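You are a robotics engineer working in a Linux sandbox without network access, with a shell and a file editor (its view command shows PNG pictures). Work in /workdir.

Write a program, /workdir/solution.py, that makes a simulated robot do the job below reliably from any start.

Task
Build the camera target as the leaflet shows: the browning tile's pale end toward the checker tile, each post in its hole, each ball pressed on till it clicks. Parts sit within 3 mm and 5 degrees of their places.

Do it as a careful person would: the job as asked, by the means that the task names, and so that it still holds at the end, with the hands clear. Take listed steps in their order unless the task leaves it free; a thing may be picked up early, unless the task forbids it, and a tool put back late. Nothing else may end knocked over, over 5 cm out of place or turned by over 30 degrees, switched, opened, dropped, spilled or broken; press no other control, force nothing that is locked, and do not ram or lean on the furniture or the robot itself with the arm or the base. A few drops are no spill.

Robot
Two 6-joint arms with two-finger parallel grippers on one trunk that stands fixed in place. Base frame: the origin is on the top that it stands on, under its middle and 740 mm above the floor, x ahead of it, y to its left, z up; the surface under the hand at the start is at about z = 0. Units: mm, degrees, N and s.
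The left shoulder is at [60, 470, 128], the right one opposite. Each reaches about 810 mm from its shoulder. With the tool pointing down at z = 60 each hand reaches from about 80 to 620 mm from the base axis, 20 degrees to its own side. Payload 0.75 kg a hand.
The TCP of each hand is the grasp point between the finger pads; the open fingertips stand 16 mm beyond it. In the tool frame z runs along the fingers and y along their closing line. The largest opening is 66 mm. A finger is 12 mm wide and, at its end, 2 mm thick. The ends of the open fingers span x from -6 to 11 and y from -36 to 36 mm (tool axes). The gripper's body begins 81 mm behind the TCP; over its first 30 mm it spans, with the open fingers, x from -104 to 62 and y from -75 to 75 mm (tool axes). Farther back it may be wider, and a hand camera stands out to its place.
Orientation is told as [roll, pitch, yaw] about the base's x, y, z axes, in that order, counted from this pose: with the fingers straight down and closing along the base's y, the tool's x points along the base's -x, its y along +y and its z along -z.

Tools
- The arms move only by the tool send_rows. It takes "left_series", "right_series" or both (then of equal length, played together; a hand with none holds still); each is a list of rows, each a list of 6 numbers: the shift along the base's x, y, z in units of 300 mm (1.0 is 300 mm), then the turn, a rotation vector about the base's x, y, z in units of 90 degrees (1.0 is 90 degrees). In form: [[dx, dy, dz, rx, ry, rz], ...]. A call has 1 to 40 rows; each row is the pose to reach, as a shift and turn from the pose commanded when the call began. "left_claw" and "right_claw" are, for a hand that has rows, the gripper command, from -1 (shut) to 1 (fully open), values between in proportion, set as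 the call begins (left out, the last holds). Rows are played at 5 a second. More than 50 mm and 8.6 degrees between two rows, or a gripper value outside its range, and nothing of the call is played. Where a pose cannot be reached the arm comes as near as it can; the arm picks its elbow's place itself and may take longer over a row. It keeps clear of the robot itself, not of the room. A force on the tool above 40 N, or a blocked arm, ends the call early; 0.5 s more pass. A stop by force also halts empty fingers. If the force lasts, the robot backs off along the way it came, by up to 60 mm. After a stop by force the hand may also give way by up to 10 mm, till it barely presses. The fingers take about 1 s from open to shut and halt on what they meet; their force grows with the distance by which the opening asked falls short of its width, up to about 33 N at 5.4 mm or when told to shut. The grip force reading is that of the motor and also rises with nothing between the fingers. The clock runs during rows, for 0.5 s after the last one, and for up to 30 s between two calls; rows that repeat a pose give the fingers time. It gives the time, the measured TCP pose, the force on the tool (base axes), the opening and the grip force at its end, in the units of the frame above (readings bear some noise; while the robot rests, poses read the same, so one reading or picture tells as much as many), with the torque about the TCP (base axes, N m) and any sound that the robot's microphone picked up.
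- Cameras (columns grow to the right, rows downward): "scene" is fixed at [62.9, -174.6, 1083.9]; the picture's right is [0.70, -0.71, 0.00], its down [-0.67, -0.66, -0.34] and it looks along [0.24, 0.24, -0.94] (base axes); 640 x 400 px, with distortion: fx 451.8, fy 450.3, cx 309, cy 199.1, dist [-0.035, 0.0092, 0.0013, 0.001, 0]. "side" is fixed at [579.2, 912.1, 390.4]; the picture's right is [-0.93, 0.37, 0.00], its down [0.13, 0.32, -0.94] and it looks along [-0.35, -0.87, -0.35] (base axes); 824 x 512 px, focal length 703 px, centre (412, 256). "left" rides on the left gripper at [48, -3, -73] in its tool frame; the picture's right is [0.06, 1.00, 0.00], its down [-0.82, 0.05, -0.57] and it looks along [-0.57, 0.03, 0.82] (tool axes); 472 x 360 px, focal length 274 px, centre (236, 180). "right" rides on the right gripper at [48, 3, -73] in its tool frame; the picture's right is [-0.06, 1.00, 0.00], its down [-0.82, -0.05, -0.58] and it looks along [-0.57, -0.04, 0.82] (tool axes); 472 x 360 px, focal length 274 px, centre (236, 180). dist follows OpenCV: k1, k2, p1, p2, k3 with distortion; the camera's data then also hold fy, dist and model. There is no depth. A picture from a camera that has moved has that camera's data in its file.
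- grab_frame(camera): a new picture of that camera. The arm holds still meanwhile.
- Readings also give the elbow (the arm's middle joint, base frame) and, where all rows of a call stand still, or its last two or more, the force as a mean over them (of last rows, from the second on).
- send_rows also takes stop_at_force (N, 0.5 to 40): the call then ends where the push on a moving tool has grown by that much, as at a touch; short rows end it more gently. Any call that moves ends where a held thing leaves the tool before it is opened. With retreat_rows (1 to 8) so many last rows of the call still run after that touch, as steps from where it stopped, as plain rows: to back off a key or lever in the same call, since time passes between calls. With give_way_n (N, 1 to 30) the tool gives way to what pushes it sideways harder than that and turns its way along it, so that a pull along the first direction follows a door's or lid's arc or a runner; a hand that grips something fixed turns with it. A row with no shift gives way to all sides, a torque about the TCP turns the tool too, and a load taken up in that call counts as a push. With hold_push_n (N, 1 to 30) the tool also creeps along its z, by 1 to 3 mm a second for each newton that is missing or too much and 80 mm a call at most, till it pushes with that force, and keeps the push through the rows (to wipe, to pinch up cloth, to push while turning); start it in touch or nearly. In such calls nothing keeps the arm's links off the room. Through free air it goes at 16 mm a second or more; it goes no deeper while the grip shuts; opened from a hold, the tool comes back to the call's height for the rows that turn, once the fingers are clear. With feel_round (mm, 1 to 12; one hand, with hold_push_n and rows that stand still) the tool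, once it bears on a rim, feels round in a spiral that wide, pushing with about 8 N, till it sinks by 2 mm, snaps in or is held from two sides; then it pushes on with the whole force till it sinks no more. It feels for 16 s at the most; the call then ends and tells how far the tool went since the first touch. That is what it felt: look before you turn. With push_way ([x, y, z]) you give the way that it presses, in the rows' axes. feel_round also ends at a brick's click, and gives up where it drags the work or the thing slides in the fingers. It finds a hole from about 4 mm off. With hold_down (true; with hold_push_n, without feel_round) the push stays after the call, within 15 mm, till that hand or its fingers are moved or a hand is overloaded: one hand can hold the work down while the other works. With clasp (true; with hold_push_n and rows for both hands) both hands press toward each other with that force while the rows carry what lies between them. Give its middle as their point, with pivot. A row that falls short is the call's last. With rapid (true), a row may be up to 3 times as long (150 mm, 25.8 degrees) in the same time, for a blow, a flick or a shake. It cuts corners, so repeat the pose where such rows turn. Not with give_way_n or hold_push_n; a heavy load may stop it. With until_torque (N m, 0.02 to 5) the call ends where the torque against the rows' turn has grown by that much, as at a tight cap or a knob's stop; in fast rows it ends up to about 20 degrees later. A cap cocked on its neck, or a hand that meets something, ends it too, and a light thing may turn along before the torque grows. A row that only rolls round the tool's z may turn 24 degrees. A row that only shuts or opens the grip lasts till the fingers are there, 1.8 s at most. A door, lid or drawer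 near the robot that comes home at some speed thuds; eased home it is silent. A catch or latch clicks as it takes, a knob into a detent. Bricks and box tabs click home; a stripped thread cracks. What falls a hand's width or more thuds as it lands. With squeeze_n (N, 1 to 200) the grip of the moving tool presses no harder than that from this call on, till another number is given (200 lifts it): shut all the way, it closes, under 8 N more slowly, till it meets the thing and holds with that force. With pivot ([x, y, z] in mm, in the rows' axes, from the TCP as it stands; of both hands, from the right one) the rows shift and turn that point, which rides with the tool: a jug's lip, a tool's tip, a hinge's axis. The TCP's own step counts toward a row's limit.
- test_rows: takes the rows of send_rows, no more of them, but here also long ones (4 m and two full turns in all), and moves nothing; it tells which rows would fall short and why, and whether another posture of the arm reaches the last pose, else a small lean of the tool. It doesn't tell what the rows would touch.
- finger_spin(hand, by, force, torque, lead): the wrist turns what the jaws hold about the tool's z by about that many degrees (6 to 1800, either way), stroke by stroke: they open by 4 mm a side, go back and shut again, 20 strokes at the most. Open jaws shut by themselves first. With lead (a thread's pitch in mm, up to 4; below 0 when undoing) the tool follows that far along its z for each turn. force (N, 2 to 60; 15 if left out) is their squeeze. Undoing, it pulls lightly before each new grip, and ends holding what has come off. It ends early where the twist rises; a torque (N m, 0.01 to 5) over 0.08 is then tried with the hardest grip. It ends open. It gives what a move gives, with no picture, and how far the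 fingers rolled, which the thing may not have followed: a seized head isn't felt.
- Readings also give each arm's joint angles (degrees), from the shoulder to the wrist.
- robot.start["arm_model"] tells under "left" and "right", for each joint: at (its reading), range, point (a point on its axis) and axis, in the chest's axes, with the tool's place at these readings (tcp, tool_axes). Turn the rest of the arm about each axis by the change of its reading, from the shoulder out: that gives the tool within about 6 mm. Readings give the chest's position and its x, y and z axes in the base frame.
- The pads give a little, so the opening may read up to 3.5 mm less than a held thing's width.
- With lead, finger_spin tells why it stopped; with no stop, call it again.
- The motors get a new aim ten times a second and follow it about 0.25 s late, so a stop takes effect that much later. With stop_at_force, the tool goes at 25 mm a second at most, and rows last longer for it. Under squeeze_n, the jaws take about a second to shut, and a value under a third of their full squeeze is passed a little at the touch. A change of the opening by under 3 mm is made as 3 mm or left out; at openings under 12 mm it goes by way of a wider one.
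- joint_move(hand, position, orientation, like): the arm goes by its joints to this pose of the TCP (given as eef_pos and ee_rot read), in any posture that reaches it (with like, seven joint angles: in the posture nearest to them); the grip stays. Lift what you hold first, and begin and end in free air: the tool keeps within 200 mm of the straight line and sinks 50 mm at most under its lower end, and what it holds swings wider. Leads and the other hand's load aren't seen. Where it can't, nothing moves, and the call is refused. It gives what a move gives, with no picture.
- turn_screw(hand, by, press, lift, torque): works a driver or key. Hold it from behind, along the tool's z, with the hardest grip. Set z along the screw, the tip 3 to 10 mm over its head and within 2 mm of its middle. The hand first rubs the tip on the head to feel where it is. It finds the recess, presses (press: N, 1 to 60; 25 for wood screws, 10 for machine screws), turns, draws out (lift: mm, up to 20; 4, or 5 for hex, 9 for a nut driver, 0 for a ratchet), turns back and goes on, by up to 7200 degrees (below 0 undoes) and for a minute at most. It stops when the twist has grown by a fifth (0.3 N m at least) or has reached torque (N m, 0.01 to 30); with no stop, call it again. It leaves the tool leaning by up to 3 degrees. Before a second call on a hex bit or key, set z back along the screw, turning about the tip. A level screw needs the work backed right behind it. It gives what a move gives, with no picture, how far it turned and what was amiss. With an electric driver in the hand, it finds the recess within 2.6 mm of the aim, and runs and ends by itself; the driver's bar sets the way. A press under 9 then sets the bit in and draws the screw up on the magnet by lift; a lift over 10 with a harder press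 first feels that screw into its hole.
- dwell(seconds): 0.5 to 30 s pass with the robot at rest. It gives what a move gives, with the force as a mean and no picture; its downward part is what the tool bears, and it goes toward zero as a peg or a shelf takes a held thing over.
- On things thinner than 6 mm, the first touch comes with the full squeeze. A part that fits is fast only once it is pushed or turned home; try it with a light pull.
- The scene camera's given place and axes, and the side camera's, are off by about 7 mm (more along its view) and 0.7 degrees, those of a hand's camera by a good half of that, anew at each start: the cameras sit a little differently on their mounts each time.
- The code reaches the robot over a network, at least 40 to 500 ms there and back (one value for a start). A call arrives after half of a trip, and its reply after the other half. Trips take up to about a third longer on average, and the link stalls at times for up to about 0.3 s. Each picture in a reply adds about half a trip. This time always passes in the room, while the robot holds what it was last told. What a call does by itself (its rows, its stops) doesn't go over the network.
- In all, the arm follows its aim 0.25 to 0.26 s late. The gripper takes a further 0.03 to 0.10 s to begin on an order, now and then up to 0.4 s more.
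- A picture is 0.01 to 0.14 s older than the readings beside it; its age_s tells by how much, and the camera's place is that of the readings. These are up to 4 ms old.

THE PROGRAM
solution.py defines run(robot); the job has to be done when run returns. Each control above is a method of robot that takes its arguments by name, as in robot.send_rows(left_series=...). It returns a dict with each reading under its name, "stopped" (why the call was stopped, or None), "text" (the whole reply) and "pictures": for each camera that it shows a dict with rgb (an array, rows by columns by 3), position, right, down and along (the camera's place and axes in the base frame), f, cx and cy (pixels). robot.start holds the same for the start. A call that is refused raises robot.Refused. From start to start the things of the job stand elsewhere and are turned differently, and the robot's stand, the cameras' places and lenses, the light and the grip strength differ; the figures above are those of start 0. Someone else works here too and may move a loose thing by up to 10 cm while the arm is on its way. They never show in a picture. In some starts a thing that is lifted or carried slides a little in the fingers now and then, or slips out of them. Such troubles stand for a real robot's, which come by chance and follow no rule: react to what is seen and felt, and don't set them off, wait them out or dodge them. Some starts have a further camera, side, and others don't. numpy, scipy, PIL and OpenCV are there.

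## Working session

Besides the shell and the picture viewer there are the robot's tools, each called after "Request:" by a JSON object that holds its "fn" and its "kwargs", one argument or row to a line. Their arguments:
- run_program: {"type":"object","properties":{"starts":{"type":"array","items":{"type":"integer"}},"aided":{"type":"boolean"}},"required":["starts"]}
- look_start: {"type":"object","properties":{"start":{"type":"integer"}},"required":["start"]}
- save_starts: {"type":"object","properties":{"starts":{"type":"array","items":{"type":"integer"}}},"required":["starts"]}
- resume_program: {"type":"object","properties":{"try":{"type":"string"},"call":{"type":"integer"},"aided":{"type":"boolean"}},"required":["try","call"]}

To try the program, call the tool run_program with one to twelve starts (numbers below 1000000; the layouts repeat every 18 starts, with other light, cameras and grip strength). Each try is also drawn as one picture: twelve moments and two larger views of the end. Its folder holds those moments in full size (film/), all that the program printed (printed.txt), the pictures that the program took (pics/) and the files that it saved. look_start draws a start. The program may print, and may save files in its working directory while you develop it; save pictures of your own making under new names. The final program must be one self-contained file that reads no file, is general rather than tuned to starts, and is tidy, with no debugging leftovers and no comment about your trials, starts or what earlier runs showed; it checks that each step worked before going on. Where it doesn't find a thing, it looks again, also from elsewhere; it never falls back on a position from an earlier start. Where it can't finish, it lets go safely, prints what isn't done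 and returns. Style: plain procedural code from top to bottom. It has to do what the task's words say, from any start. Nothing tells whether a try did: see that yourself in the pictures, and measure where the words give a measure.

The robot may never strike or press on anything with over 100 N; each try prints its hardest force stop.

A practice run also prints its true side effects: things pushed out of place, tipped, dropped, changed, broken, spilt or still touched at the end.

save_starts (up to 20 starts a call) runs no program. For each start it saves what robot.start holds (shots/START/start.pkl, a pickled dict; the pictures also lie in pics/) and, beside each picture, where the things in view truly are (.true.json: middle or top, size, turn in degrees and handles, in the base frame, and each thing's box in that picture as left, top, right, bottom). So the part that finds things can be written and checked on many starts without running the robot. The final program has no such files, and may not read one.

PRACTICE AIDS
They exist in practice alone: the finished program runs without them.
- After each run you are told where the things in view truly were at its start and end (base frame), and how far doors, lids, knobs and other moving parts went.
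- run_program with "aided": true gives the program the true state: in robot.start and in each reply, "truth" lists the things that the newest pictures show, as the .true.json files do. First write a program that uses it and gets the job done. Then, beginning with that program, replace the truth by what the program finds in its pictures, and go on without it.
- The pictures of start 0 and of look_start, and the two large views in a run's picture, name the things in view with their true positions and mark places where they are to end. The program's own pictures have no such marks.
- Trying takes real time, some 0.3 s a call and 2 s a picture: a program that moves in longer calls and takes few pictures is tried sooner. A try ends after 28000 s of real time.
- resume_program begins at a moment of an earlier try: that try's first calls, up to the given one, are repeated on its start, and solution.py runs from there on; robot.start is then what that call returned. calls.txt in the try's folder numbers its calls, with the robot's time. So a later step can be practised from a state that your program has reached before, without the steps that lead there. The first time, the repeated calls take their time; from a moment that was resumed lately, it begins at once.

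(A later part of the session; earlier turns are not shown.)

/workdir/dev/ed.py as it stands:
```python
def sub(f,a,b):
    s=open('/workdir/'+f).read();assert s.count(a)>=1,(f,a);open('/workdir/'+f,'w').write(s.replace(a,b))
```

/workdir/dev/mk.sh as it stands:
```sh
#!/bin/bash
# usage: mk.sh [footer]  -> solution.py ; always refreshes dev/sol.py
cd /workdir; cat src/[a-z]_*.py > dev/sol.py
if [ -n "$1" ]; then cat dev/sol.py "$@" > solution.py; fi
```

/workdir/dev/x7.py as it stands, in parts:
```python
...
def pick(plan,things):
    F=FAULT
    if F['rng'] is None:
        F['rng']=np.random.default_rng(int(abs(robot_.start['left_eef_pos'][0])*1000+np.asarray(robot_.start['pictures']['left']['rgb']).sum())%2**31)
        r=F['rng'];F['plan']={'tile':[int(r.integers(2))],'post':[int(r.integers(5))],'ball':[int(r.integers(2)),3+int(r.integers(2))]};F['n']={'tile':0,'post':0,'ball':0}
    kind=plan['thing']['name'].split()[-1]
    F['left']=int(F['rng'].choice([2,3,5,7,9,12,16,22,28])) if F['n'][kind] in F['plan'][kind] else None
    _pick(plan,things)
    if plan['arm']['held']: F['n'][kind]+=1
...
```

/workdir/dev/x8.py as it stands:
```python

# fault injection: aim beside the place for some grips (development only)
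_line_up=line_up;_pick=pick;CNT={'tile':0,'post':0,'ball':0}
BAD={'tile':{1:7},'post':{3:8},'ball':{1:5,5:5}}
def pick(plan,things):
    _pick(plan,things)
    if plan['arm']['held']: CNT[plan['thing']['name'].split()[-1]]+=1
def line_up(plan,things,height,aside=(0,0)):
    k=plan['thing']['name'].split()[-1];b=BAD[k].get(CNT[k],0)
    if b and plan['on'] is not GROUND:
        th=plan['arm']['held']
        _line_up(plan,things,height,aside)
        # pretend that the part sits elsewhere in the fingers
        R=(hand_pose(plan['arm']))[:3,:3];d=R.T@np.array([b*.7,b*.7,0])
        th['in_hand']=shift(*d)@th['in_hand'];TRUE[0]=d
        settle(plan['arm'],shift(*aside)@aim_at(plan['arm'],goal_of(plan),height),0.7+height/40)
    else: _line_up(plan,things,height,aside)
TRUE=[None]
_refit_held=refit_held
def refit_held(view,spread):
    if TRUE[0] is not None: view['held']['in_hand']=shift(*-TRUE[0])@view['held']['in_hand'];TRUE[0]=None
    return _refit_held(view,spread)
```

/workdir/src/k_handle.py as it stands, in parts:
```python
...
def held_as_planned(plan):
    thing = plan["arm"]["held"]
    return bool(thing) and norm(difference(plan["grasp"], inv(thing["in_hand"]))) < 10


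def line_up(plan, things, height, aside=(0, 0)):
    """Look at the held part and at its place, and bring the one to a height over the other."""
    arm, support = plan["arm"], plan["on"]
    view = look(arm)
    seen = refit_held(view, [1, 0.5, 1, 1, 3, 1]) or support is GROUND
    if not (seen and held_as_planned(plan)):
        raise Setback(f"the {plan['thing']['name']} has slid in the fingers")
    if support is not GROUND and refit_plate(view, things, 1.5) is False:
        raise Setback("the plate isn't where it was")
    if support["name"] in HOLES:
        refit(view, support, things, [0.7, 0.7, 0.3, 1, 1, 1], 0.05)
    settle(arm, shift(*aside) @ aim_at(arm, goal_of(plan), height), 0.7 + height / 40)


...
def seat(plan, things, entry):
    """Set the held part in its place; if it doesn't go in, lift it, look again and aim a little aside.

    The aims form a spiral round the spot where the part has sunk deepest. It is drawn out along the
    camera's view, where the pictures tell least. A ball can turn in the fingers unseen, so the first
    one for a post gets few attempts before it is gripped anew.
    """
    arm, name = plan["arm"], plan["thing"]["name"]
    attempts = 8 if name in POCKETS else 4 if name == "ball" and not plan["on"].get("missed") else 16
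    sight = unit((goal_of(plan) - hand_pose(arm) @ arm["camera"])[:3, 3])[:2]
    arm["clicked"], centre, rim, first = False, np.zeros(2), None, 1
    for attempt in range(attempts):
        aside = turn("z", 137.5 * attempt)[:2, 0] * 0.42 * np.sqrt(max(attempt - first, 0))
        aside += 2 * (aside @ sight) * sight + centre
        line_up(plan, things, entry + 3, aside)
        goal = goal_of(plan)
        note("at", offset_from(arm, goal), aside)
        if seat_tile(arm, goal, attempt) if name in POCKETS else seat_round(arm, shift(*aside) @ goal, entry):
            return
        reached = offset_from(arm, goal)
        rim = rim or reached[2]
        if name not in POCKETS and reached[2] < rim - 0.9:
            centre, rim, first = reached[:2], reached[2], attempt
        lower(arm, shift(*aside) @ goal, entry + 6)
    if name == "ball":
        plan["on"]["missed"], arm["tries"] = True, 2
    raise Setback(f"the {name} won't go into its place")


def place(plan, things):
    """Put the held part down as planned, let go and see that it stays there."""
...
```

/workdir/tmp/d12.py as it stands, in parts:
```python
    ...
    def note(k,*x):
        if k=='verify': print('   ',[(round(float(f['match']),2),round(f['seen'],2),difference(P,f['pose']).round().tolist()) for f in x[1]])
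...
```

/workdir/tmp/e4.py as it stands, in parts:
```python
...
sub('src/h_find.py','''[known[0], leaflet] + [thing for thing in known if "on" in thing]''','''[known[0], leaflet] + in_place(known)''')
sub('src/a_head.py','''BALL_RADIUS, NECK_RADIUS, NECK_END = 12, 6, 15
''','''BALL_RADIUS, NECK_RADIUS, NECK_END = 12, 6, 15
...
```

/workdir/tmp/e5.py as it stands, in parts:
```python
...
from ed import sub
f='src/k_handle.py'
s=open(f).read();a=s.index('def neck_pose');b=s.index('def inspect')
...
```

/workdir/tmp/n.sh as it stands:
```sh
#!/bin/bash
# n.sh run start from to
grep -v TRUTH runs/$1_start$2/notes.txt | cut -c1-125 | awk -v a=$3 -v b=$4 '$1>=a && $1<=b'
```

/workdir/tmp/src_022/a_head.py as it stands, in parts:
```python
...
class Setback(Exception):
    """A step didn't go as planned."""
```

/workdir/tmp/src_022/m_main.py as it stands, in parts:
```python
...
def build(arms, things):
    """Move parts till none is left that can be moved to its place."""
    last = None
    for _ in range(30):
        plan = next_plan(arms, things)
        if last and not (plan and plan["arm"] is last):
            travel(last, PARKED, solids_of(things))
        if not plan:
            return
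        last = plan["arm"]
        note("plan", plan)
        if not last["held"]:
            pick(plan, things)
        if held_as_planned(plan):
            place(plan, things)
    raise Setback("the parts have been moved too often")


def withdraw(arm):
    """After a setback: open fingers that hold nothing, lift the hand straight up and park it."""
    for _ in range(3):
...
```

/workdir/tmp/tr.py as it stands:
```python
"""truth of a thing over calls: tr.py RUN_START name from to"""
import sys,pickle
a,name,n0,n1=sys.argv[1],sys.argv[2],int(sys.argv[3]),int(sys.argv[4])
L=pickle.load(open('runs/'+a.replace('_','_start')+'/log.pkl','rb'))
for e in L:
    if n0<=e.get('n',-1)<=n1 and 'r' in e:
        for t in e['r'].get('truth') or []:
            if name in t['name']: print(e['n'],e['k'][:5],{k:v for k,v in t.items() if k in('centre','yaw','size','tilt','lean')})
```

```bash
cd /workdir; tmp/n.sh 023 117 140 230 | cut -c1-200; python tmp/tr.py 023_117 checker 150 230; tmp/n.sh 023 117 890 915 | cut -c1-200; ls runs/023_start117/film
```

```text
140    corner [3.7 1.  4. ]
141    press 4 [3.8 0.9 3.6]
142    lower [ 0.4  0.1 10.5]
143    held check m0.91 s0.96 [ 0.1  0.  -0.3  0.1  0.3  0.1]
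143    refit plate m0.95 s0.34 [ 0.   0.2  0.4 -0.  -0.  -0. ]
147    at [-0.8 -1.4  7.1] [-0.4 -1.2]
148    corner [-1.2 -4.4  3.5]
149    press 4 [-1.1 -4.5  3.4]
150    lower [-1.6 -0.5 10. ]
150 SETBACK the checker tile won't go into its place
178 SETBACK the left arm stopped: stopped in row 7 (left hand): the held thing left the tool; the commanded pose is now the m
228    leaflet 0.5926875411496006
228    cand block [356.4 425.7  20. ] 0  1.00 True [1.0, 1.0, 1.0]
228    cand block [356.2 425.7  20.2] 0  1.00 True [1.0, 1.0, 1.0]
228    cand block [358.9 446.4  15.9] 2  0.84 True [0.68, 0.52, 1.0]
228    cand block [355.  395.   21.8] 1  0.78 True [0.8, 0.52, 0.77]
228    cand strip [ 300.2 -154.5    7.3] 0  1.00 True [1.0, 1.0, 1.0, 1.0]
228    cand strip [ 300.2 -154.7    7.5] 0  1.00 True [1.0, 1.0, 1.0, 1.0]
228    cand strip [300.7 -58.8   8.3] 0  0.59 True [0.61, 0.53, 0.56, 0.51]
228    cand strip [300.9 -36.6   8.4] 0  0.56 True [0.57, 0.44, 0.55, 0.27]
228    cand browning tile [ 193.2 -307.1   14.4] 0  0.99 True [0.99, 0.97, 0.99, 0.94]
228    cand browning tile [ 193.3 -307.1   14.2] 0  0.98 False [0.99, 0.93, 0.97, 0.95]
228    cand browning tile [ 226.9 -292.8   14.6] 2  0.58 True [0.51, 0.6, 0.48, 0.56]
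228    cand red post [184.1 462.   15. ] 95  0.91 True [0.92, 0.9, 0.67]
228    cand red post [212.1 373.6  19.1] 96  0.59 False [0.61, 0.55, 0.56, 0.57]
228    cand blue post [509.2 453.3  11.4] 0  1.00 True [0.97, 0.97, 1.0, 1.0]
228    cand blue post [509.2 453.3  11.4] 0  1.00 False [0.97, 0.98, 1.0, 1.0]
228    cand green post [307.3 613.3  13.6] 0  0.97 True [0.97, 0.89, 0.96, 0.89]
228    cand green post [307.3 613.3  13.7] 0  0.96 False [0.96, 0.9, 0.96, 0.89]
228    cand yellow post [459.9 363.7  13.9] 0  1.00 True [0.96, 0.96, 1.0, 1.0]
228    cand yellow post [460.  363.7  13.8] 0  1.00 False [0.97, 0.96, 1.0, 1.0]
228    cand yellow post [454.5 364.5  19.9] 99  0.72 True [0.46, 0.44, 0.94, 0.43]
228    cand purple post [461.8 521.6  13.2] 0  0.99 True [0.95, 0.94, 1.0, 0.99]
228    cand purple post [461.8 521.6  13.2] 0  0.99 False [0.95, 0.94, 1.0, 0.99]
228    cand purple post [458.7 520.4  17.4] 104  0.75 False [0.49, 1.0, 0.28, 0.39]
228    cand ball [ 176.7 -202.7   16.5] 0  0.91 True [0.71, 0.9, 0.93, 0.85]
228    cand ball [ 176.7 -202.6   16.6] 0  0.91 False [0.72, 0.9, 0.93, 0.86]
228    cand ball [435.4 -51.9  14.1] 0  0.86 True [0.71, 0.86, 0.85, 0.82]
228    cand ball [436.6 -53.5  13.2] 0  0.85 False [0.8, 0.86, 0.83, 0.82]
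228    cand ball [ 416.3 -202.5   12.5] 0  0.83 True [0.67, 0.71, 0.86, 0.8]
228    cand ball [391.2   7.9  13.8] 0  0.83 True [0.84, 0.81, 0.82, 0.78]
228    cand ball [390.4   6.8  14.4] 0  0.82 False [0.74, 0.81, 0.82, 0.78]
228    cand ball [ 415.2 -200.9   13. ] 0  0.80 False [0.69, 0.72, 0.8, 0.8]
228    cand ball [166.2 146.   16.4] 0  0.76 True [0.7, 0.73, 0.78, 0.71]
228    cand ball [165.1 145.9  16.3] 0  0.76 False [0.68, 0.73, 0.78, 0.71]
228    cand ball [243.8 394.1  16.6] 0  0.66 True [0.7, 0.49, 0.61, 0.3]
228    cand ball [229.6 435.7  13.8] 0  0.63 True [0.61, 0.52, 0.66, 0.37]
228 STOCK lacking ['checker tile'] placed 0
228 PLAN browning tile [ 193.2 -307.1   16.1] -> plate right 30.0 cost 5.9 389.3
230    refit brown m1.00 s1.00 [ 0.4  0.5 -0.5  0.1 -0.  -0.1]
150 send_ {'centre': [296.0, 219.0, 41.0], 'size': [70.0, 50.0, 16.0], 'yaw': -90.0, 'tilt': 0}
151 send_ {'centre': [296.0, 219.0, 243.0], 'size': [70.0, 50.0, 16.0], 'yaw': -90.0, 'tilt': 0}
152 send_ {'centre': [287.0, 467.0, 308.0], 'size': [70.0, 50.0, 16.0], 'yaw': -2.0, 'tilt': 4}
153 joint {'centre': [288.0, 468.0, 306.0], 'size': [70.0, 50.0, 16.0], 'yaw': -2.0, 'tilt': 5}
154 send_ {'centre': [288.0, 468.0, 306.0], 'size': [70.0, 50.0, 16.0], 'yaw': -2.0, 'tilt': 5}
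155 send_ {'centre': [288.0, 468.0, 305.0], 'size': [70.0, 50.0, 16.0], 'yaw': -2.0, 'tilt': 5}
156 send_ {'centre': [288.0, 468.0, 305.0], 'size': [70.0, 50.0, 16.0], 'yaw': -2.0, 'tilt': 5}
157 joint {'centre': [288.0, 468.0, 305.0], 'size': [70.0, 50.0, 16.0], 'yaw': -2.0, 'tilt': 5}
158 send_ {'centre': [186.0, 574.0, 307.0], 'size': [70.0, 50.0, 16.0], 'yaw': 37.0, 'tilt': 13}
159 grab_ {'centre': [186.0, 574.0, 307.0], 'size': [70.0, 50.0, 16.0], 'yaw': 37.0, 'tilt': 13}
160 send_ {'centre': [220.0, 465.0, 306.0], 'size': [70.0, 50.0, 16.0], 'yaw': -3.0, 'tilt': 13}
161 grab_ {'centre': [220.0, 465.0, 306.0], 'size': [70.0, 50.0, 16.0], 'yaw': -3.0, 'tilt': 13}
162 send_ {'centre': [178.0, 358.0, 305.0], 'size': [70.0, 50.0, 16.0], 'yaw': -42.0, 'tilt': 14}
163 grab_ {'centre': [178.0, 358.0, 305.0], 'size': [70.0, 50.0, 16.0], 'yaw': -42.0, 'tilt': 14}
164 send_ {'centre': [76.0, 304.0, 303.0], 'size': [70.0, 50.0, 16.0], 'yaw': -82.0, 'tilt': 14}
165 grab_ {'centre': [76.0, 304.0, 303.0], 'size': [70.0, 50.0, 16.0], 'yaw': -82.0, 'tilt': 14}
166 send_ {'centre': [131.0, 83.0, 277.0], 'size': [70.0, 50.0, 16.0], 'yaw': -79.0, 'tilt': 4}
167 grab_ {'centre': [131.0, 83.0, 277.0], 'size': [70.0, 50.0, 16.0], 'yaw': -79.0, 'tilt': 4}
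168 send_ {'centre': [267.0, 137.0, 278.0], 'size': [70.0, 50.0, 16.0], 'yaw': -57.0, 'tilt': 5}
169 grab_ {'centre': [267.0, 137.0, 278.0], 'size': [70.0, 50.0, 16.0], 'yaw': -57.0, 'tilt': 5}
170 send_ {'centre': [372.0, 237.0, 280.0], 'size': [70.0, 50.0, 16.0], 'yaw': -36.0, 'tilt': 5}
171 grab_ {'centre': [372.0, 237.0, 280.0], 'size': [70.0, 50.0, 16.0], 'yaw': -36.0, 'tilt': 5}
172 send_ {'centre': [435.0, 368.0, 278.0], 'size': [70.0, 50.0, 16.0], 'yaw': -15.0, 'tilt': 4}
173 grab_ {'centre': [435.0, 368.0, 278.0], 'size': [70.0, 50.0, 16.0], 'yaw': -15.0, 'tilt': 4}
174 send_ {'centre': [448.0, 513.0, 281.0], 'size': [70.0, 50.0, 16.0], 'yaw': 6.0, 'tilt': 5}
175 grab_ {'centre': [448.0, 513.0, 281.0], 'size': [70.0, 50.0, 16.0], 'yaw': 6.0, 'tilt': 5}
176 send_ {'centre': [409.0, 652.0, 280.0], 'size': [70.0, 50.0, 16.0], 'yaw': 27.0, 'tilt': 5}
177 grab_ {'centre': [409.0, 652.0, 280.0], 'size': [70.0, 50.0, 16.0], 'yaw': 27.0, 'tilt': 5}
178 send_ {'centre': [229.0, 419.0, 25.0], 'size': [70.0, 50.0, 16.0], 'yaw': -74.0, 'tilt': 90}
179 send_ {'centre': [229.0, 419.0, 25.0], 'size': [70.0, 50.0, 16.0], 'yaw': -74.0, 'tilt': 90}
180 send_ {'centre': [229.0, 419.0, 25.0], 'size': [70.0, 50.0, 16.0], 'yaw': -74.0, 'tilt': 90}
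181 send_ {'centre': [229.0, 419.0, 25.0], 'size': [70.0, 50.0, 16.0], 'yaw': -74.0, 'tilt': 90}
182 joint {'centre': [229.0, 419.0, 25.0], 'size': [70.0, 50.0, 16.0], 'yaw': -74.0, 'tilt': 90}
183 send_ {'centre': [229.0, 419.0, 25.0], 'size': [70.0, 50.0, 16.0], 'yaw': -74.0, 'tilt': 90}
184 send_ {'centre': [229.0, 419.0, 25.0], 'size': [70.0, 50.0, 16.0], 'yaw': -74.0, 'tilt': 90}
185 send_ {'centre': [229.0, 419.0, 25.0], 'size': [70.0, 50.0, 16.0], 'yaw': -74.0, 'tilt': 90}
186 joint {'centre': [229.0, 419.0, 25.0], 'size': [70.0, 50.0, 16.0], 'yaw': -74.0, 'tilt': 90}
187 send_ {'centre': [229.0, 419.0, 25.0], 'size': [70.0, 50.0, 16.0], 'yaw': -74.0, 'tilt': 90}
188 grab_ {'centre': [229.0, 419.0, 25.0], 'size': [70.0, 50.0, 16.0], 'yaw': -74.0, 'tilt': 90}
189 send_ {'centre': [229.0, 419.0, 25.0], 'size': [70.0, 50.0, 16.0], 'yaw': -74.0, 'tilt': 90}
190 grab_ {'centre': [229.0, 419.0, 25.0], 'size': [70.0, 50.0, 16.0], 'yaw': -74.0, 'tilt': 90}
191 send_ {'centre': [229.0, 419.0, 25.0], 'size': [70.0, 50.0, 16.0], 'yaw': -74.0, 'tilt': 90}
192 grab_ {'centre': [229.0, 419.0, 25.0], 'size': [70.0, 50.0, 16.0], 'yaw': -74.0, 'tilt': 90}
193 send_ {'centre': [229.0, 419.0, 25.0], 'size': [70.0, 50.0, 16.0], 'yaw': -74.0, 'tilt': 90}
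194 grab_ {'centre': [229.0, 419.0, 25.0], 'size': [70.0, 50.0, 16.0], 'yaw': -74.0, 'tilt': 90}
195 send_ {'centre': [229.0, 419.0, 25.0], 'size': [70.0, 50.0, 16.0], 'yaw': -74.0, 'tilt': 90}
196 grab_ {'centre': [229.0, 419.0, 25.0], 'size': [70.0, 50.0, 16.0], 'yaw': -74.0, 'tilt': 90}
197 send_ {'centre': [229.0, 419.0, 25.0], 'size': [70.0, 50.0, 16.0], 'yaw': -74.0, 'tilt': 90}
198 grab_ {'centre': [229.0, 419.0, 25.0], 'size': [70.0, 50.0, 16.0], 'yaw': -74.0, 'tilt': 90}
199 send_ {'centre': [229.0, 419.0, 25.0], 'size': [70.0, 50.0, 16.0], 'yaw': -74.0, 'tilt': 90}
200 grab_ {'centre': [229.0, 419.0, 25.0], 'size': [70.0, 50.0, 16.0], 'yaw': -74.0, 'tilt': 90}
201 send_ {'centre': [229.0, 419.0, 25.0], 'size': [70.0, 50.0, 16.0], 'yaw': -74.0, 'tilt': 90}
202 grab_ {'centre': [229.0, 419.0, 25.0], 'size': [70.0, 50.0, 16.0], 'yaw': -74.0, 'tilt': 90}
203 send_ {'centre': [229.0, 419.0, 25.0], 'size': [70.0, 50.0, 16.0], 'yaw': -74.0, 'tilt': 90}
204 grab_ {'centre': [229.0, 419.0, 25.0], 'size': [70.0, 50.0, 16.0], 'yaw': -74.0, 'tilt': 90}
205 send_ {'centre': [229.0, 419.0, 25.0], 'size': [70.0, 50.0, 16.0], 'yaw': -74.0, 'tilt': 90}
206 grab_ {'centre': [229.0, 419.0, 25.0], 'size': [70.0, 50.0, 16.0], 'yaw': -74.0, 'tilt': 90}
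207 send_ {'centre': [229.0, 419.0, 25.0], 'size': [70.0, 50.0, 16.0], 'yaw': -74.0, 'tilt': 90}
208 send_ {'centre': [229.0, 419.0, 25.0], 'size': [70.0, 50.0, 16.0], 'yaw': -74.0, 'tilt': 90}
209 grab_ {'centre': [229.0, 419.0, 25.0], 'size': [70.0, 50.0, 16.0], 'yaw': -74.0, 'tilt': 90}
210 send_ {'centre': [229.0, 419.0, 25.0], 'size': [70.0, 50.0, 16.0], 'yaw': -74.0, 'tilt': 90}
211 grab_ {'centre': [229.0, 419.0, 25.0], 'size': [70.0, 50.0, 16.0], 'yaw': -74.0, 'tilt': 90}
212 send_ {'centre': [229.0, 419.0, 25.0], 'size': [70.0, 50.0, 16.0], 'yaw': -74.0, 'tilt': 90}
213 grab_ {'centre': [229.0, 419.0, 25.0], 'size': [70.0, 50.0, 16.0], 'yaw': -74.0, 'tilt': 90}
214 send_ {'centre': [229.0, 419.0, 25.0], 'size': [70.0, 50.0, 16.0], 'yaw': -74.0, 'tilt': 90}
215 grab_ {'centre': [229.0, 419.0, 25.0], 'size': [70.0, 50.0, 16.0], 'yaw': -74.0, 'tilt': 90}
216 send_ {'centre': [229.0, 419.0, 25.0], 'size': [70.0, 50.0, 16.0], 'yaw': -74.0, 'tilt': 90}
217 grab_ {'centre': [229.0, 419.0, 25.0], 'size': [70.0, 50.0, 16.0], 'yaw': -74.0, 'tilt': 90}
218 send_ {'centre': [229.0, 419.0, 25.0], 'size': [70.0, 50.0, 16.0], 'yaw': -74.0, 'tilt': 90}
219 grab_ {'centre': [229.0, 419.0, 25.0], 'size': [70.0, 50.0, 16.0], 'yaw': -74.0, 'tilt': 90}
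220 send_ {'centre': [229.0, 419.0, 25.0], 'size': [70.0, 50.0, 16.0], 'yaw': -74.0, 'tilt': 90}
221 grab_ {'centre': [229.0, 419.0, 25.0], 'size': [70.0, 50.0, 16.0], 'yaw': -74.0, 'tilt': 90}
222 send_ {'centre': [229.0, 419.0, 25.0], 'size': [70.0, 50.0, 16.0], 'yaw': -74.0, 'tilt': 90}
223 grab_ {'centre': [229.0, 419.0, 25.0], 'size': [70.0, 50.0, 16.0], 'yaw': -74.0, 'tilt': 90}
224 send_ {'centre': [229.0, 419.0, 25.0], 'size': [70.0, 50.0, 16.0], 'yaw': -74.0, 'tilt': 90}
225 grab_ {'centre': [229.0, 419.0, 25.0], 'size': [70.0, 50.0, 16.0], 'yaw': -74.0, 'tilt': 90}
226 send_ {'centre': [229.0, 419.0, 25.0], 'size': [70.0, 50.0, 16.0], 'yaw': -74.0, 'tilt': 90}
227 grab_ {'centre': [229.0, 419.0, 25.0], 'size': [70.0, 50.0, 16.0], 'yaw': -74.0, 'tilt': 90}
228 send_ {'centre': [229.0, 419.0, 25.0], 'size': [70.0, 50.0, 16.0], 'yaw': -74.0, 'tilt': 90}
229 send_ {'centre': [229.0, 419.0, 25.0], 'size': [70.0, 50.0, 16.0], 'yaw': -74.0, 'tilt': 90}
230 grab_ {'centre': [229.0, 419.0, 25.0], 'size': [70.0, 50.0, 16.0], 'yaw': -74.0, 'tilt': 90}
890    gap 14.5
892    held blue  m0.98 s0.68 [-0.1  0.3 -0.6  0.3  0.  -0.1]
894    refit plate m1.00 s0.24 [-0.1  0.   0.  -0.  -0.  -0.2]
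896    held blue  m0.90 s0.68 [ 0.5  0.2  3.  -0.4 -0.4  0.1]
896    refit plate m1.00 s0.07 [ 0.2 -0.3  0.1 -0.   0.   0.1]
899    held blue  m0.86 s0.68 [-0.   0.   0.1 -0.   0.1  0. ]
899    refit plate m1.00 s0.04 [-0.1  0.1 -0.2  0.   0.   0.1]
900    at [-0.4 -0.6 16.8] [0. 0.]
901    lower [-0.2  0.   9.3]
902    lower [-0.2  0.1  5.7]
903    lower [-0.1 -0.1  0.3]
904    press 4 [-0.2 -0.1 -0.2]
908    refit blue  m0.88 s1.00 [ 0.9 -0.7 -0.2 -0.4 -0.3 -0. ]
908    miss [ 0.9 -0.7 -0.2 -0.4 -0.3 -0. ]
908 PLAN red post [183.8 462.2  16.7] -> plate left 60.0 cost 9.0 1423.8
910    refit red p m0.83 s1.00 [ 0.4 -0.7 -0.4 -0.  -0.   0.1]
912    refit red p m0.99 s0.74 [-0.3 -0.1 -0.3  1.5  0.5  0.1]
913 SETBACK the left arm stopped: stopped in row 4 (left hand): the force on the tool passed its limit at 50 N (the readings 
00_0s.png
01_72s.png
02_164s.png
03_228s.png
04_355s.png
05_572s.png
06_871s.png
07_1137s.png
08_1414s.png
09_1665s.png
10_2066s.png
11_2532s.png
```

View /workdir/runs/023_start117/film.png

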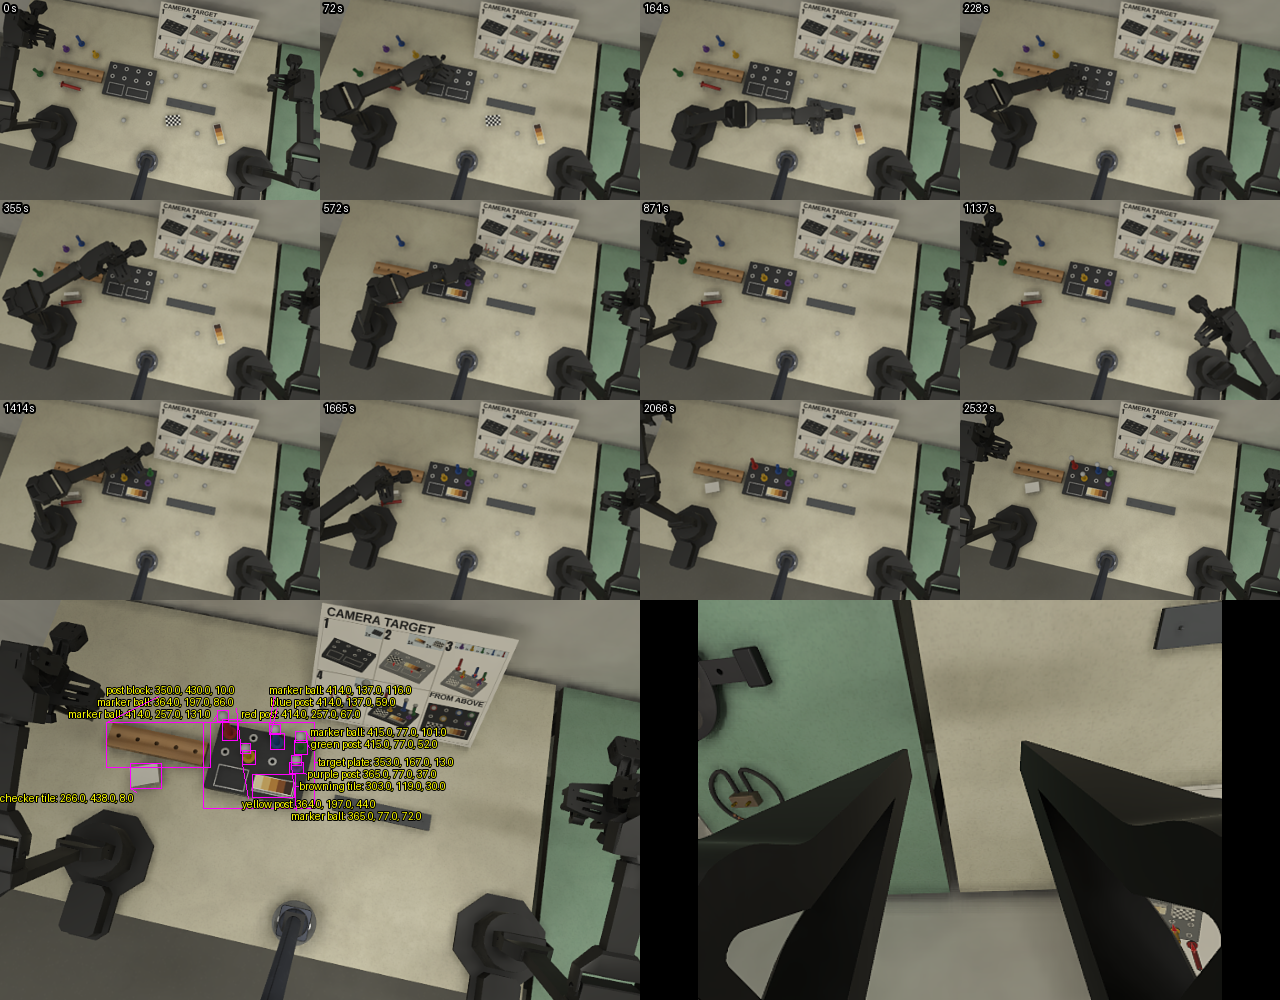

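```bash
cd /workdir; for d in runs/01[5678]_start* runs/02[012]_start*; do grep -H "Setback\|lacking" $d/printed.txt | sed 's/runs.//; s/.printed.txt//; s/stopped in row.*hand)://; s/; the commanded.*//' ; done | cut -c1-140 | awk '{print}' | sort -k2 | head -90; ls -d runs/01[5678]_start* runs/02[012]_start* | wc -l
```

```text
015_start54:Setback 101 the checker tile doesn't sit right
015_start70:Setback 138 the purple post isn't where it was
015_start61:Setback 155 the purple post doesn't sit right
015_start71:Setback 155 the purple post doesn't sit right
015_start59:Setback 157 the browning tile won't go into its place
015_start70:Setback 198 the purple post isn't where it was
015_start67:Setback 226 the fingers missed the purple post
015_start59:Setback 228 the browning tile won't go into its place
015_start55:Setback 242 the green post isn't where it was
015_start69:Setback 247 the purple post doesn't sit right
015_start54:Setback 250 the purple post won't go into its place
015_start70:Setback 258 the purple post isn't where it was
015_start71:Setback 270 the green post doesn't sit right
015_start67:Setback 288 the fingers missed the purple post
015_start55:Setback 302 the green post isn't where it was
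015_start70:Setback 318 the purple post isn't where it was
015_start54:Setback 319 the purple post won't go into its place
015_start61:Setback 328 the left arm stopped:  the held thing left the tool
015_start59:Setback 329 the purple post doesn't sit right
015_start71:Setback 339 the plate isn't where it was
015_start67:Setback 353 the fingers missed the purple post
015_start69:Setback 361 the green post doesn't sit right
015_start55:Setback 362 the green post isn't where it was
016_start67:Setback 372 the red post won't go into its place
016_start54:Setback 375 the ball won't go into its place
015_start54:Setback 387 the purple post won't go into its place
015_start59:Setback 411 the browning tile won't go into its place
015_start61:Setback 418 the red post won't go into its place
015_start55:Setback 422 the green post isn't where it was
015_start69:Setback 432 the plate isn't where it was
016_start67:Setback 468 the red post won't go into its place
015_start61:Setback 477 the plate isn't where it was
015_start67:Setback 522 the red post isn't where it was put
016_start67:Setback 525 the red post isn't in the fingers as it should be
015_start71:Setback 576 the plate isn't where it was
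016_start67:Setback 582 the red post isn't in the fingers as it should be
015_start69:Setback 80 the right arm stopped:  the held thing left the tool
020_start98:Setback: the ball has slid in the fingers
018_start82:Setback: the ball isn't seen where it was put
018_start75:Setback: the ball isn't where it was
018_start80:Setback: the ball isn't where it was
018_start83:Setback: the ball isn't where it was
020_start101:Setback: the ball isn't where it was
021_start103:Setback: the ball isn't where it was
022_start108:Setback: the ball isn't where it was
022_start108:Setback: the ball isn't where it was
022_start111:Setback: the ball isn't where it was
022_start139:Setback: the ball isn't where it was
022_start157:Setback: the ball isn't where it was
021_start103:Setback: the ball won't go into its place
021_start107:Setback: the ball won't go into its place
020_start104:Setback: the browning tile isn't where it was
020_start105:Setback: the browning tile isn't where it was
020_start106:Setback: the browning tile isn't where it was
021_start104:Setback: the browning tile isn't where it was
022_start113:Setback: the browning tile isn't where it was
018_start79:Setback: the checker tile isn't where it was
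018_start86:Setback: the checker tile isn't where it was
018_start75:Setback: the green post isn't in the fingers as it should be
018_start75:Setback: the green post isn't in the fingers as it should be
018_start75:Setback: the green post isn't seen where it was put
018_start75:Setback: the left arm stopped:  the held thing left the tool
018_start86:Setback: the left arm stopped:  the held thing left the tool
018_start75:Setback: the plate isn't where it was
018_start74:Setback: the red post won't go into its place
020_start104:Setback: the red post won't go into its place
022_start110:Setback: the right arm stopped:  the held thing left the tool
022_start143:Setback: the right arm stopped:  the held thing left the tool
018_start80:Setback: the yellow post isn't in the fingers as it should be
018_start76:Setback: the yellow post isn't where it was
018_start76:Setback: the yellow post isn't where it was
018_start76:Setback: the yellow post isn't where it was
018_start76:Setback: the yellow post isn't where it was
018_start76:Setback: the yellow post isn't where it was
018_start76:Setback: the yellow post isn't where it was
018_start76:Setback: the yellow post isn't where it was
018_start76:Setback: the yellow post isn't where it was
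018_start76:Setback: the yellow post isn't where it was
018_start80:Setback: the yellow post isn't where it was
018_start80:Setback: the yellow post isn't where it was
020_start98:Setback: the yellow post won't go into its place
58
```

```bash
cd /workdir; python - <<'E'
import sys;sys.path.insert(0,'dev')
from ed import sub
sub('src/a_head.py','''    """A step didn't go as planned."""
''','''    """A step didn't go as planned."""


class Misfit(Setback):
    """A held part can't be put in its place as it is gripped, though nothing else has changed."""
''')
sub('src/k_handle.py','''raise Setback(f"the {plan['thing']['name']} has slid in the fingers")''','''raise Misfit(f"the {plan['thing']['name']} has slid in the fingers")''')
sub('src/k_handle.py','''raise Setback(f"the {name} won't go into its place")''','''raise Misfit(f"the {name} won't go into its place")''')
sub('src/m_main.py','''        if held_as_planned(plan):
            place(plan, things)
''','''        try:
            if held_as_planned(plan):
                place(plan, things)
        except Misfit as misfit:
            print("Setback:", misfit)
            note("SETBACK", misfit)
''')
E
grep -n "tries" src/*.py
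```

```text
src/c_motion.py:36:           "mount": mount, "camera": mount, "table": None, "held": None, "tries": 0, "clicked": False}
src/c_motion.py:93:def settle(arm, pose, tolerance, tries=4):
src/c_motion.py:95:    for _ in range(tries):
src/j_plan.py:174:    if any(arm["held"] and arm["tries"] > 1 for arm in arms):
src/k_handle.py:101:    arm["held"], arm["tries"], thing["in_hand"] = thing, 0, inv(taken_at) @ thing["pose"]
src/k_handle.py:220:        plan["on"]["missed"], arm["tries"] = True, 2
src/k_handle.py:231:    arm["tries"] += 1
```

```bash
cd /workdir; dev/mk.sh dev/log.py dev/x6.py dev/x8.py; python dev/final.py
```

```text
unused top []
unused in checker_outline {'eye'}
unused in browning_outline {'eye'}
unused in learn_camera {'eye'}
1586 lines
```

Request:
{"fn": "run_program", "kwargs": {
  "starts": [117,118,119],
  "aided": true
}}

```text
start 117: the program ran to its end; ended at 1564 s after 1077 calls; force stops 0; side effects: none; picture: runs/024_start117/film.png
truly, at the start (base frame, mm): target plate middle [353.0, 167.0, 13.0], turned -90.0 degrees; checker tile middle [212.0, -79.0, 8.0], turned -72.0 degrees; browning tile middle [194.0, -304.0, 8.0], turned 24.0 degrees; red post middle [269.0, 448.0, 13.0], turned -3.0 degrees; blue post middle [502.0, 459.0, 51.0], turned -81.0 degrees; green post middle [299.0, 617.0, 44.0], turned -57.0 degrees; yellow post middle [454.0, 369.0, 36.0], turned -16.0 degrees; purple post middle [454.0, 527.0, 29.0], turned 122.0 degrees; marker ball middle [176.0, -202.0, 14.0], turned 117.0 degrees; marker ball middle [163.0, 151.0, 14.0], turned 131.0 degrees; marker ball middle [389.0, 14.0, 14.0], turned -113.0 degrees; marker ball middle [434.0, -48.0, 14.0], turned 112.0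 degrees; marker ball middle [415.0, -198.0, 14.0], turned 97.0 degrees; post block middle [350.0, 430.0, 10.0], turned -90.0 degrees; peg strip middle [300.0, -150.0, 7.0], turned -90.0 degrees; leaflet middle [608.0, -128.0, 133.0], turned -89.0 degrees
truly, at the end (base frame, mm): target plate middle [353.0, 167.0, 13.0], turned -90.0 degrees; checker tile middle [302.0, 225.0, 30.0], turned -90.0 degrees; browning tile middle [302.0, 119.0, 30.0], turned -90.0 degrees; red post middle [415.0, 257.0, 67.0], turned -45.0 degrees; blue post middle [415.0, 137.0, 59.0], turned -119.0 degrees; green post middle [415.0, 77.0, 52.0], turned -119.0 degrees; yellow post middle [365.0, 197.0, 44.0], turned -40.0 degrees; purple post middle [365.0, 77.0, 37.0], turned 65.0 degrees; marker ball middle [365.0, 197.0, 86.0], turned 42.0 degrees; marker ball middle [365.0, 77.0, 72.0], turned 162.0 degrees; marker ball middle [415.0, 137.0, 116.0], turned 152.0 degrees; marker ball middle [415.0, 77.0, 101.0], turned 128.0 degrees; marker ball middle [415.0, 257.0, 131.0], turned -173.0 degrees; post block middle [350.0, 430.0, 10.0], turned -90.0 degrees
Setback: the checker tile won't go into its place
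  at 159
Setback: the checker tile won't go into its place
  at 233
Setback: the green post won't go into its place
  at 486
Setback: the green post won't go into its place
  at 610
Setback: the ball won't go into its place
  at 769
Setback: the ball won't go into its place
  at 935
The camera target is built.
cpu 147

start 118: the program ran to its end; ended at 1632 s after 1148 calls; force stops 0; side effects: none; picture: runs/024_start118/film.png
truly, at the start (base frame, mm): target plate middle [374.0, 129.0, 13.0], turned -91.0 degrees; checker tile middle [412.0, -101.0, 8.0], turned -129.0 degrees; browning tile middle [336.0, -340.0, 8.0], turned -34.0 degrees; red post middle [432.0, 461.0, 16.0], turned 100.0 degrees; blue post middle [546.0, 332.0, 51.0], turned -7.0 degrees; green post middle [223.0, 488.0, 44.0], turned 143.0 degrees; yellow post middle [182.0, 94.0, 36.0], turned 122.0 degrees; purple post middle [418.0, 594.0, 29.0], turned -45.0 degrees; marker ball middle [284.0, 283.0, 14.0], turned 76.0 degrees; marker ball middle [145.0, -66.0, 14.0], turned 124.0 degrees; marker ball middle [134.0, -263.0, 14.0], turned -33.0 degrees; marker ball middle [237.0, -140.0, 14.0], turned 17.0 degrees; marker ball middle [108.0, 101.0, 14.0], turned -41.0 degrees; post block middle [350.0, 430.0, 10.0], turned -90.0 degrees; peg strip middle [300.0, -150.0, 7.0], turned -90.0 degrees; leaflet middle [594.0, 20.0, 133.0], turned -90.0 degrees
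truly, at the end (base frame, mm): target plate middle [374.0, 128.0, 13.0], turned -91.0 degrees; checker tile middle [325.0, 187.0, 30.0], turned -91.0 degrees; browning tile middle [324.0, 81.0, 30.0], turned -91.0 degrees; red post middle [438.0, 218.0, 67.0], turned 15.0 degrees; blue post middle [436.0, 97.0, 59.0], turned -30.0 degrees; green post middle [435.0, 37.0, 52.0], turned -108.0 degrees; yellow post middle [387.0, 158.0, 44.0], turned 166.0 degrees; purple post middle [385.0, 38.0, 37.0], turned -117.0 degrees; marker ball middle [438.0, 218.0, 131.0], turned 149.0 degrees; marker ball middle [387.0, 158.0, 86.0], turned 170.0 degrees; marker ball middle [385.0, 38.0, 72.0], turned -5.0 degrees; marker ball middle [436.0, 97.0, 116.0], turned 122.0 degrees; marker ball middle [435.0, 37.0, 101.0], turned 2.0 degrees; post block middle [350.0, 430.0, 10.0], turned -90.0 degrees
Setback: the browning tile won't go into its place
  at 181
Setback: the browning tile won't go into its place
  at 279
Setback: the green post won't go into its place
  at 584
Setback: the green post won't go into its place
  at 736
Setback: the ball won't go into its place
  at 888
Setback: the ball won't go into its place
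  at 1035
The camera target is built.
cpu 150

start 119: the program ran to its end; ended at 2196 s after 1305 calls; force stops 0; side effects: none; picture: runs/024_start119/film.png
truly, at the start (base frame, mm): target plate middle [382.0, 114.0, 13.0], turned -93.0 degrees; checker tile middle [413.0, -339.0, 8.0], turned 71.0 degrees; browning tile middle [312.0, -425.0, 8.0], turned 125.0 degrees; red post middle [477.0, 319.0, 12.0], turned 97.0 degrees; blue post middle [546.0, 211.0, 51.0], turned 149.0 degrees; green post middle [204.0, 307.0, 44.0], turned 72.0 degrees; yellow post middle [214.0, 204.0, 36.0], turned -169.0 degrees; purple post middle [266.0, 344.0, 29.0], turned 145.0 degrees; marker ball middle [210.0, 141.0, 14.0], turned -138.0 degrees; marker ball middle [441.0, -43.0, 14.0], turned -12.0 degrees; marker ball middle [151.0, -179.0, 14.0], turned -78.0 degrees; marker ball middle [164.0, 5.0, 14.0], turned -19.0 degrees; marker ball middle [223.0, -74.0, 14.0], turned 173.0 degrees; peg strip middle [300.0, -200.0, 7.0], turned -90.0 degrees; post block middle [350.0, 380.0, 10.0], turned -90.0 degrees; leaflet middle [617.0, -187.0, 133.0], turned -90.0 degrees
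truly, at the end (base frame, mm): target plate middle [382.0, 114.0, 13.0], turned -93.0 degrees; checker tile middle [334.0, 175.0, 30.0], turned 87.0 degrees; browning tile middle [329.0, 69.0, 30.0], turned -93.0 degrees; red post middle [449.0, 200.0, 67.0], turned -48.0 degrees; blue post middle [442.0, 80.0, 59.0], turned 137.0 degrees; green post middle [438.0, 20.0, 52.0], turned 101.0 degrees; yellow post middle [395.0, 143.0, 44.0], turned -139.0 degrees; purple post middle [389.0, 23.0, 37.0], turned -130.0 degrees; marker ball middle [449.0, 200.0, 131.0], turned -97.0 degrees; marker ball middle [389.0, 23.0, 72.0], turned -8.0 degrees; marker ball middle [442.0, 80.0, 116.0], turned 37.0 degrees; marker ball middle [438.0, 20.0, 101.0], turned 23.0 degrees; marker ball middle [395.0, 143.0, 86.0], turned -158.0 degrees; post block middle [350.0, 380.0, 10.0], turned -90.0 degrees; peg strip middle [300.0, -200.0, 7.0], turned -90.0 degrees
Setback: the browning tile won't go into its place
  at 178
Setback: the browning tile won't go into its place
  at 278
STOP 326 stopped in row 4 (right hand): the held thing left the tool; the commanded pose is now the measured one
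Setback: the right arm stopped: stopped in row 4 (right hand): the held thing left the tool; the commanded pose is now the measured one
  at 326
Setback: the green post won't go into its place
  at 662
Setback: the green post won't go into its place
  at 844
Setback: the ball won't go into its place
  at 1011
Setback: the ball won't go into its place
  at 1186
The camera target is built.
cpu 176
```

```bash
cd /workdir; ls runs | tail -5; rm -rf tmp/src_024; cp -r src tmp/src_024; grep -n "Misfit" src/*.py; python - <<'E'
import re
s=open('dev/x7.py').read()
old="F['plan']={'tile':[int(r.integers(2))],'post':[int(r.integers(5))],'ball':[int(r.integers(2)),3+int(r.integers(2))]}"
print(old in s)
s=s.replace(old,"F['plan']={'tile':[int(r.integers(2))],'post':[int(r.integers(5))],'ball':[int(r.integers(5))]}")
open('dev/x9.py','w').write(s)
E
dev/mk.sh dev/log.py dev/x6.py dev/x9.py; grep -h -A1 "STOP.*left the tool" runs/0[12]*/printed.txt | grep STOP | cut -c1-60
```

```text
023_start116
023_start117
024_start117
024_start118
024_start119
src/a_head.py:61:class Misfit(Setback):
src/k_handle.py:136:        raise Misfit(f"the {plan['thing']['name']} has slid in the fingers")
src/k_handle.py:221:    raise Misfit(f"the {name} won't go into its place")
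src/m_main.py:21:        except Misfit as misfit:
True
STOP 328 stopped in row 4 (left hand): the held thing left t
STOP 80 stopped in row 4 (right hand): the held thing left t
STOP 190 stopped in row 4 (left hand): the held thing left t
STOP 316 stopped in row 7 (left hand): the held thing left t
STOP 76 stopped in row 4 (right hand): the held thing left t
STOP 104 stopped in row 4 (right hand): the held thing left 
STOP 111 stopped in row 4 (right hand): the held thing left 
STOP 220 stopped in row 4 (right hand): the held thing left 
STOP 282 stopped in row 5 (right hand): the held thing left 
STOP 178 stopped in row 7 (left hand): the held thing left t
STOP 326 stopped in row 4 (right hand): the held thing left 
```

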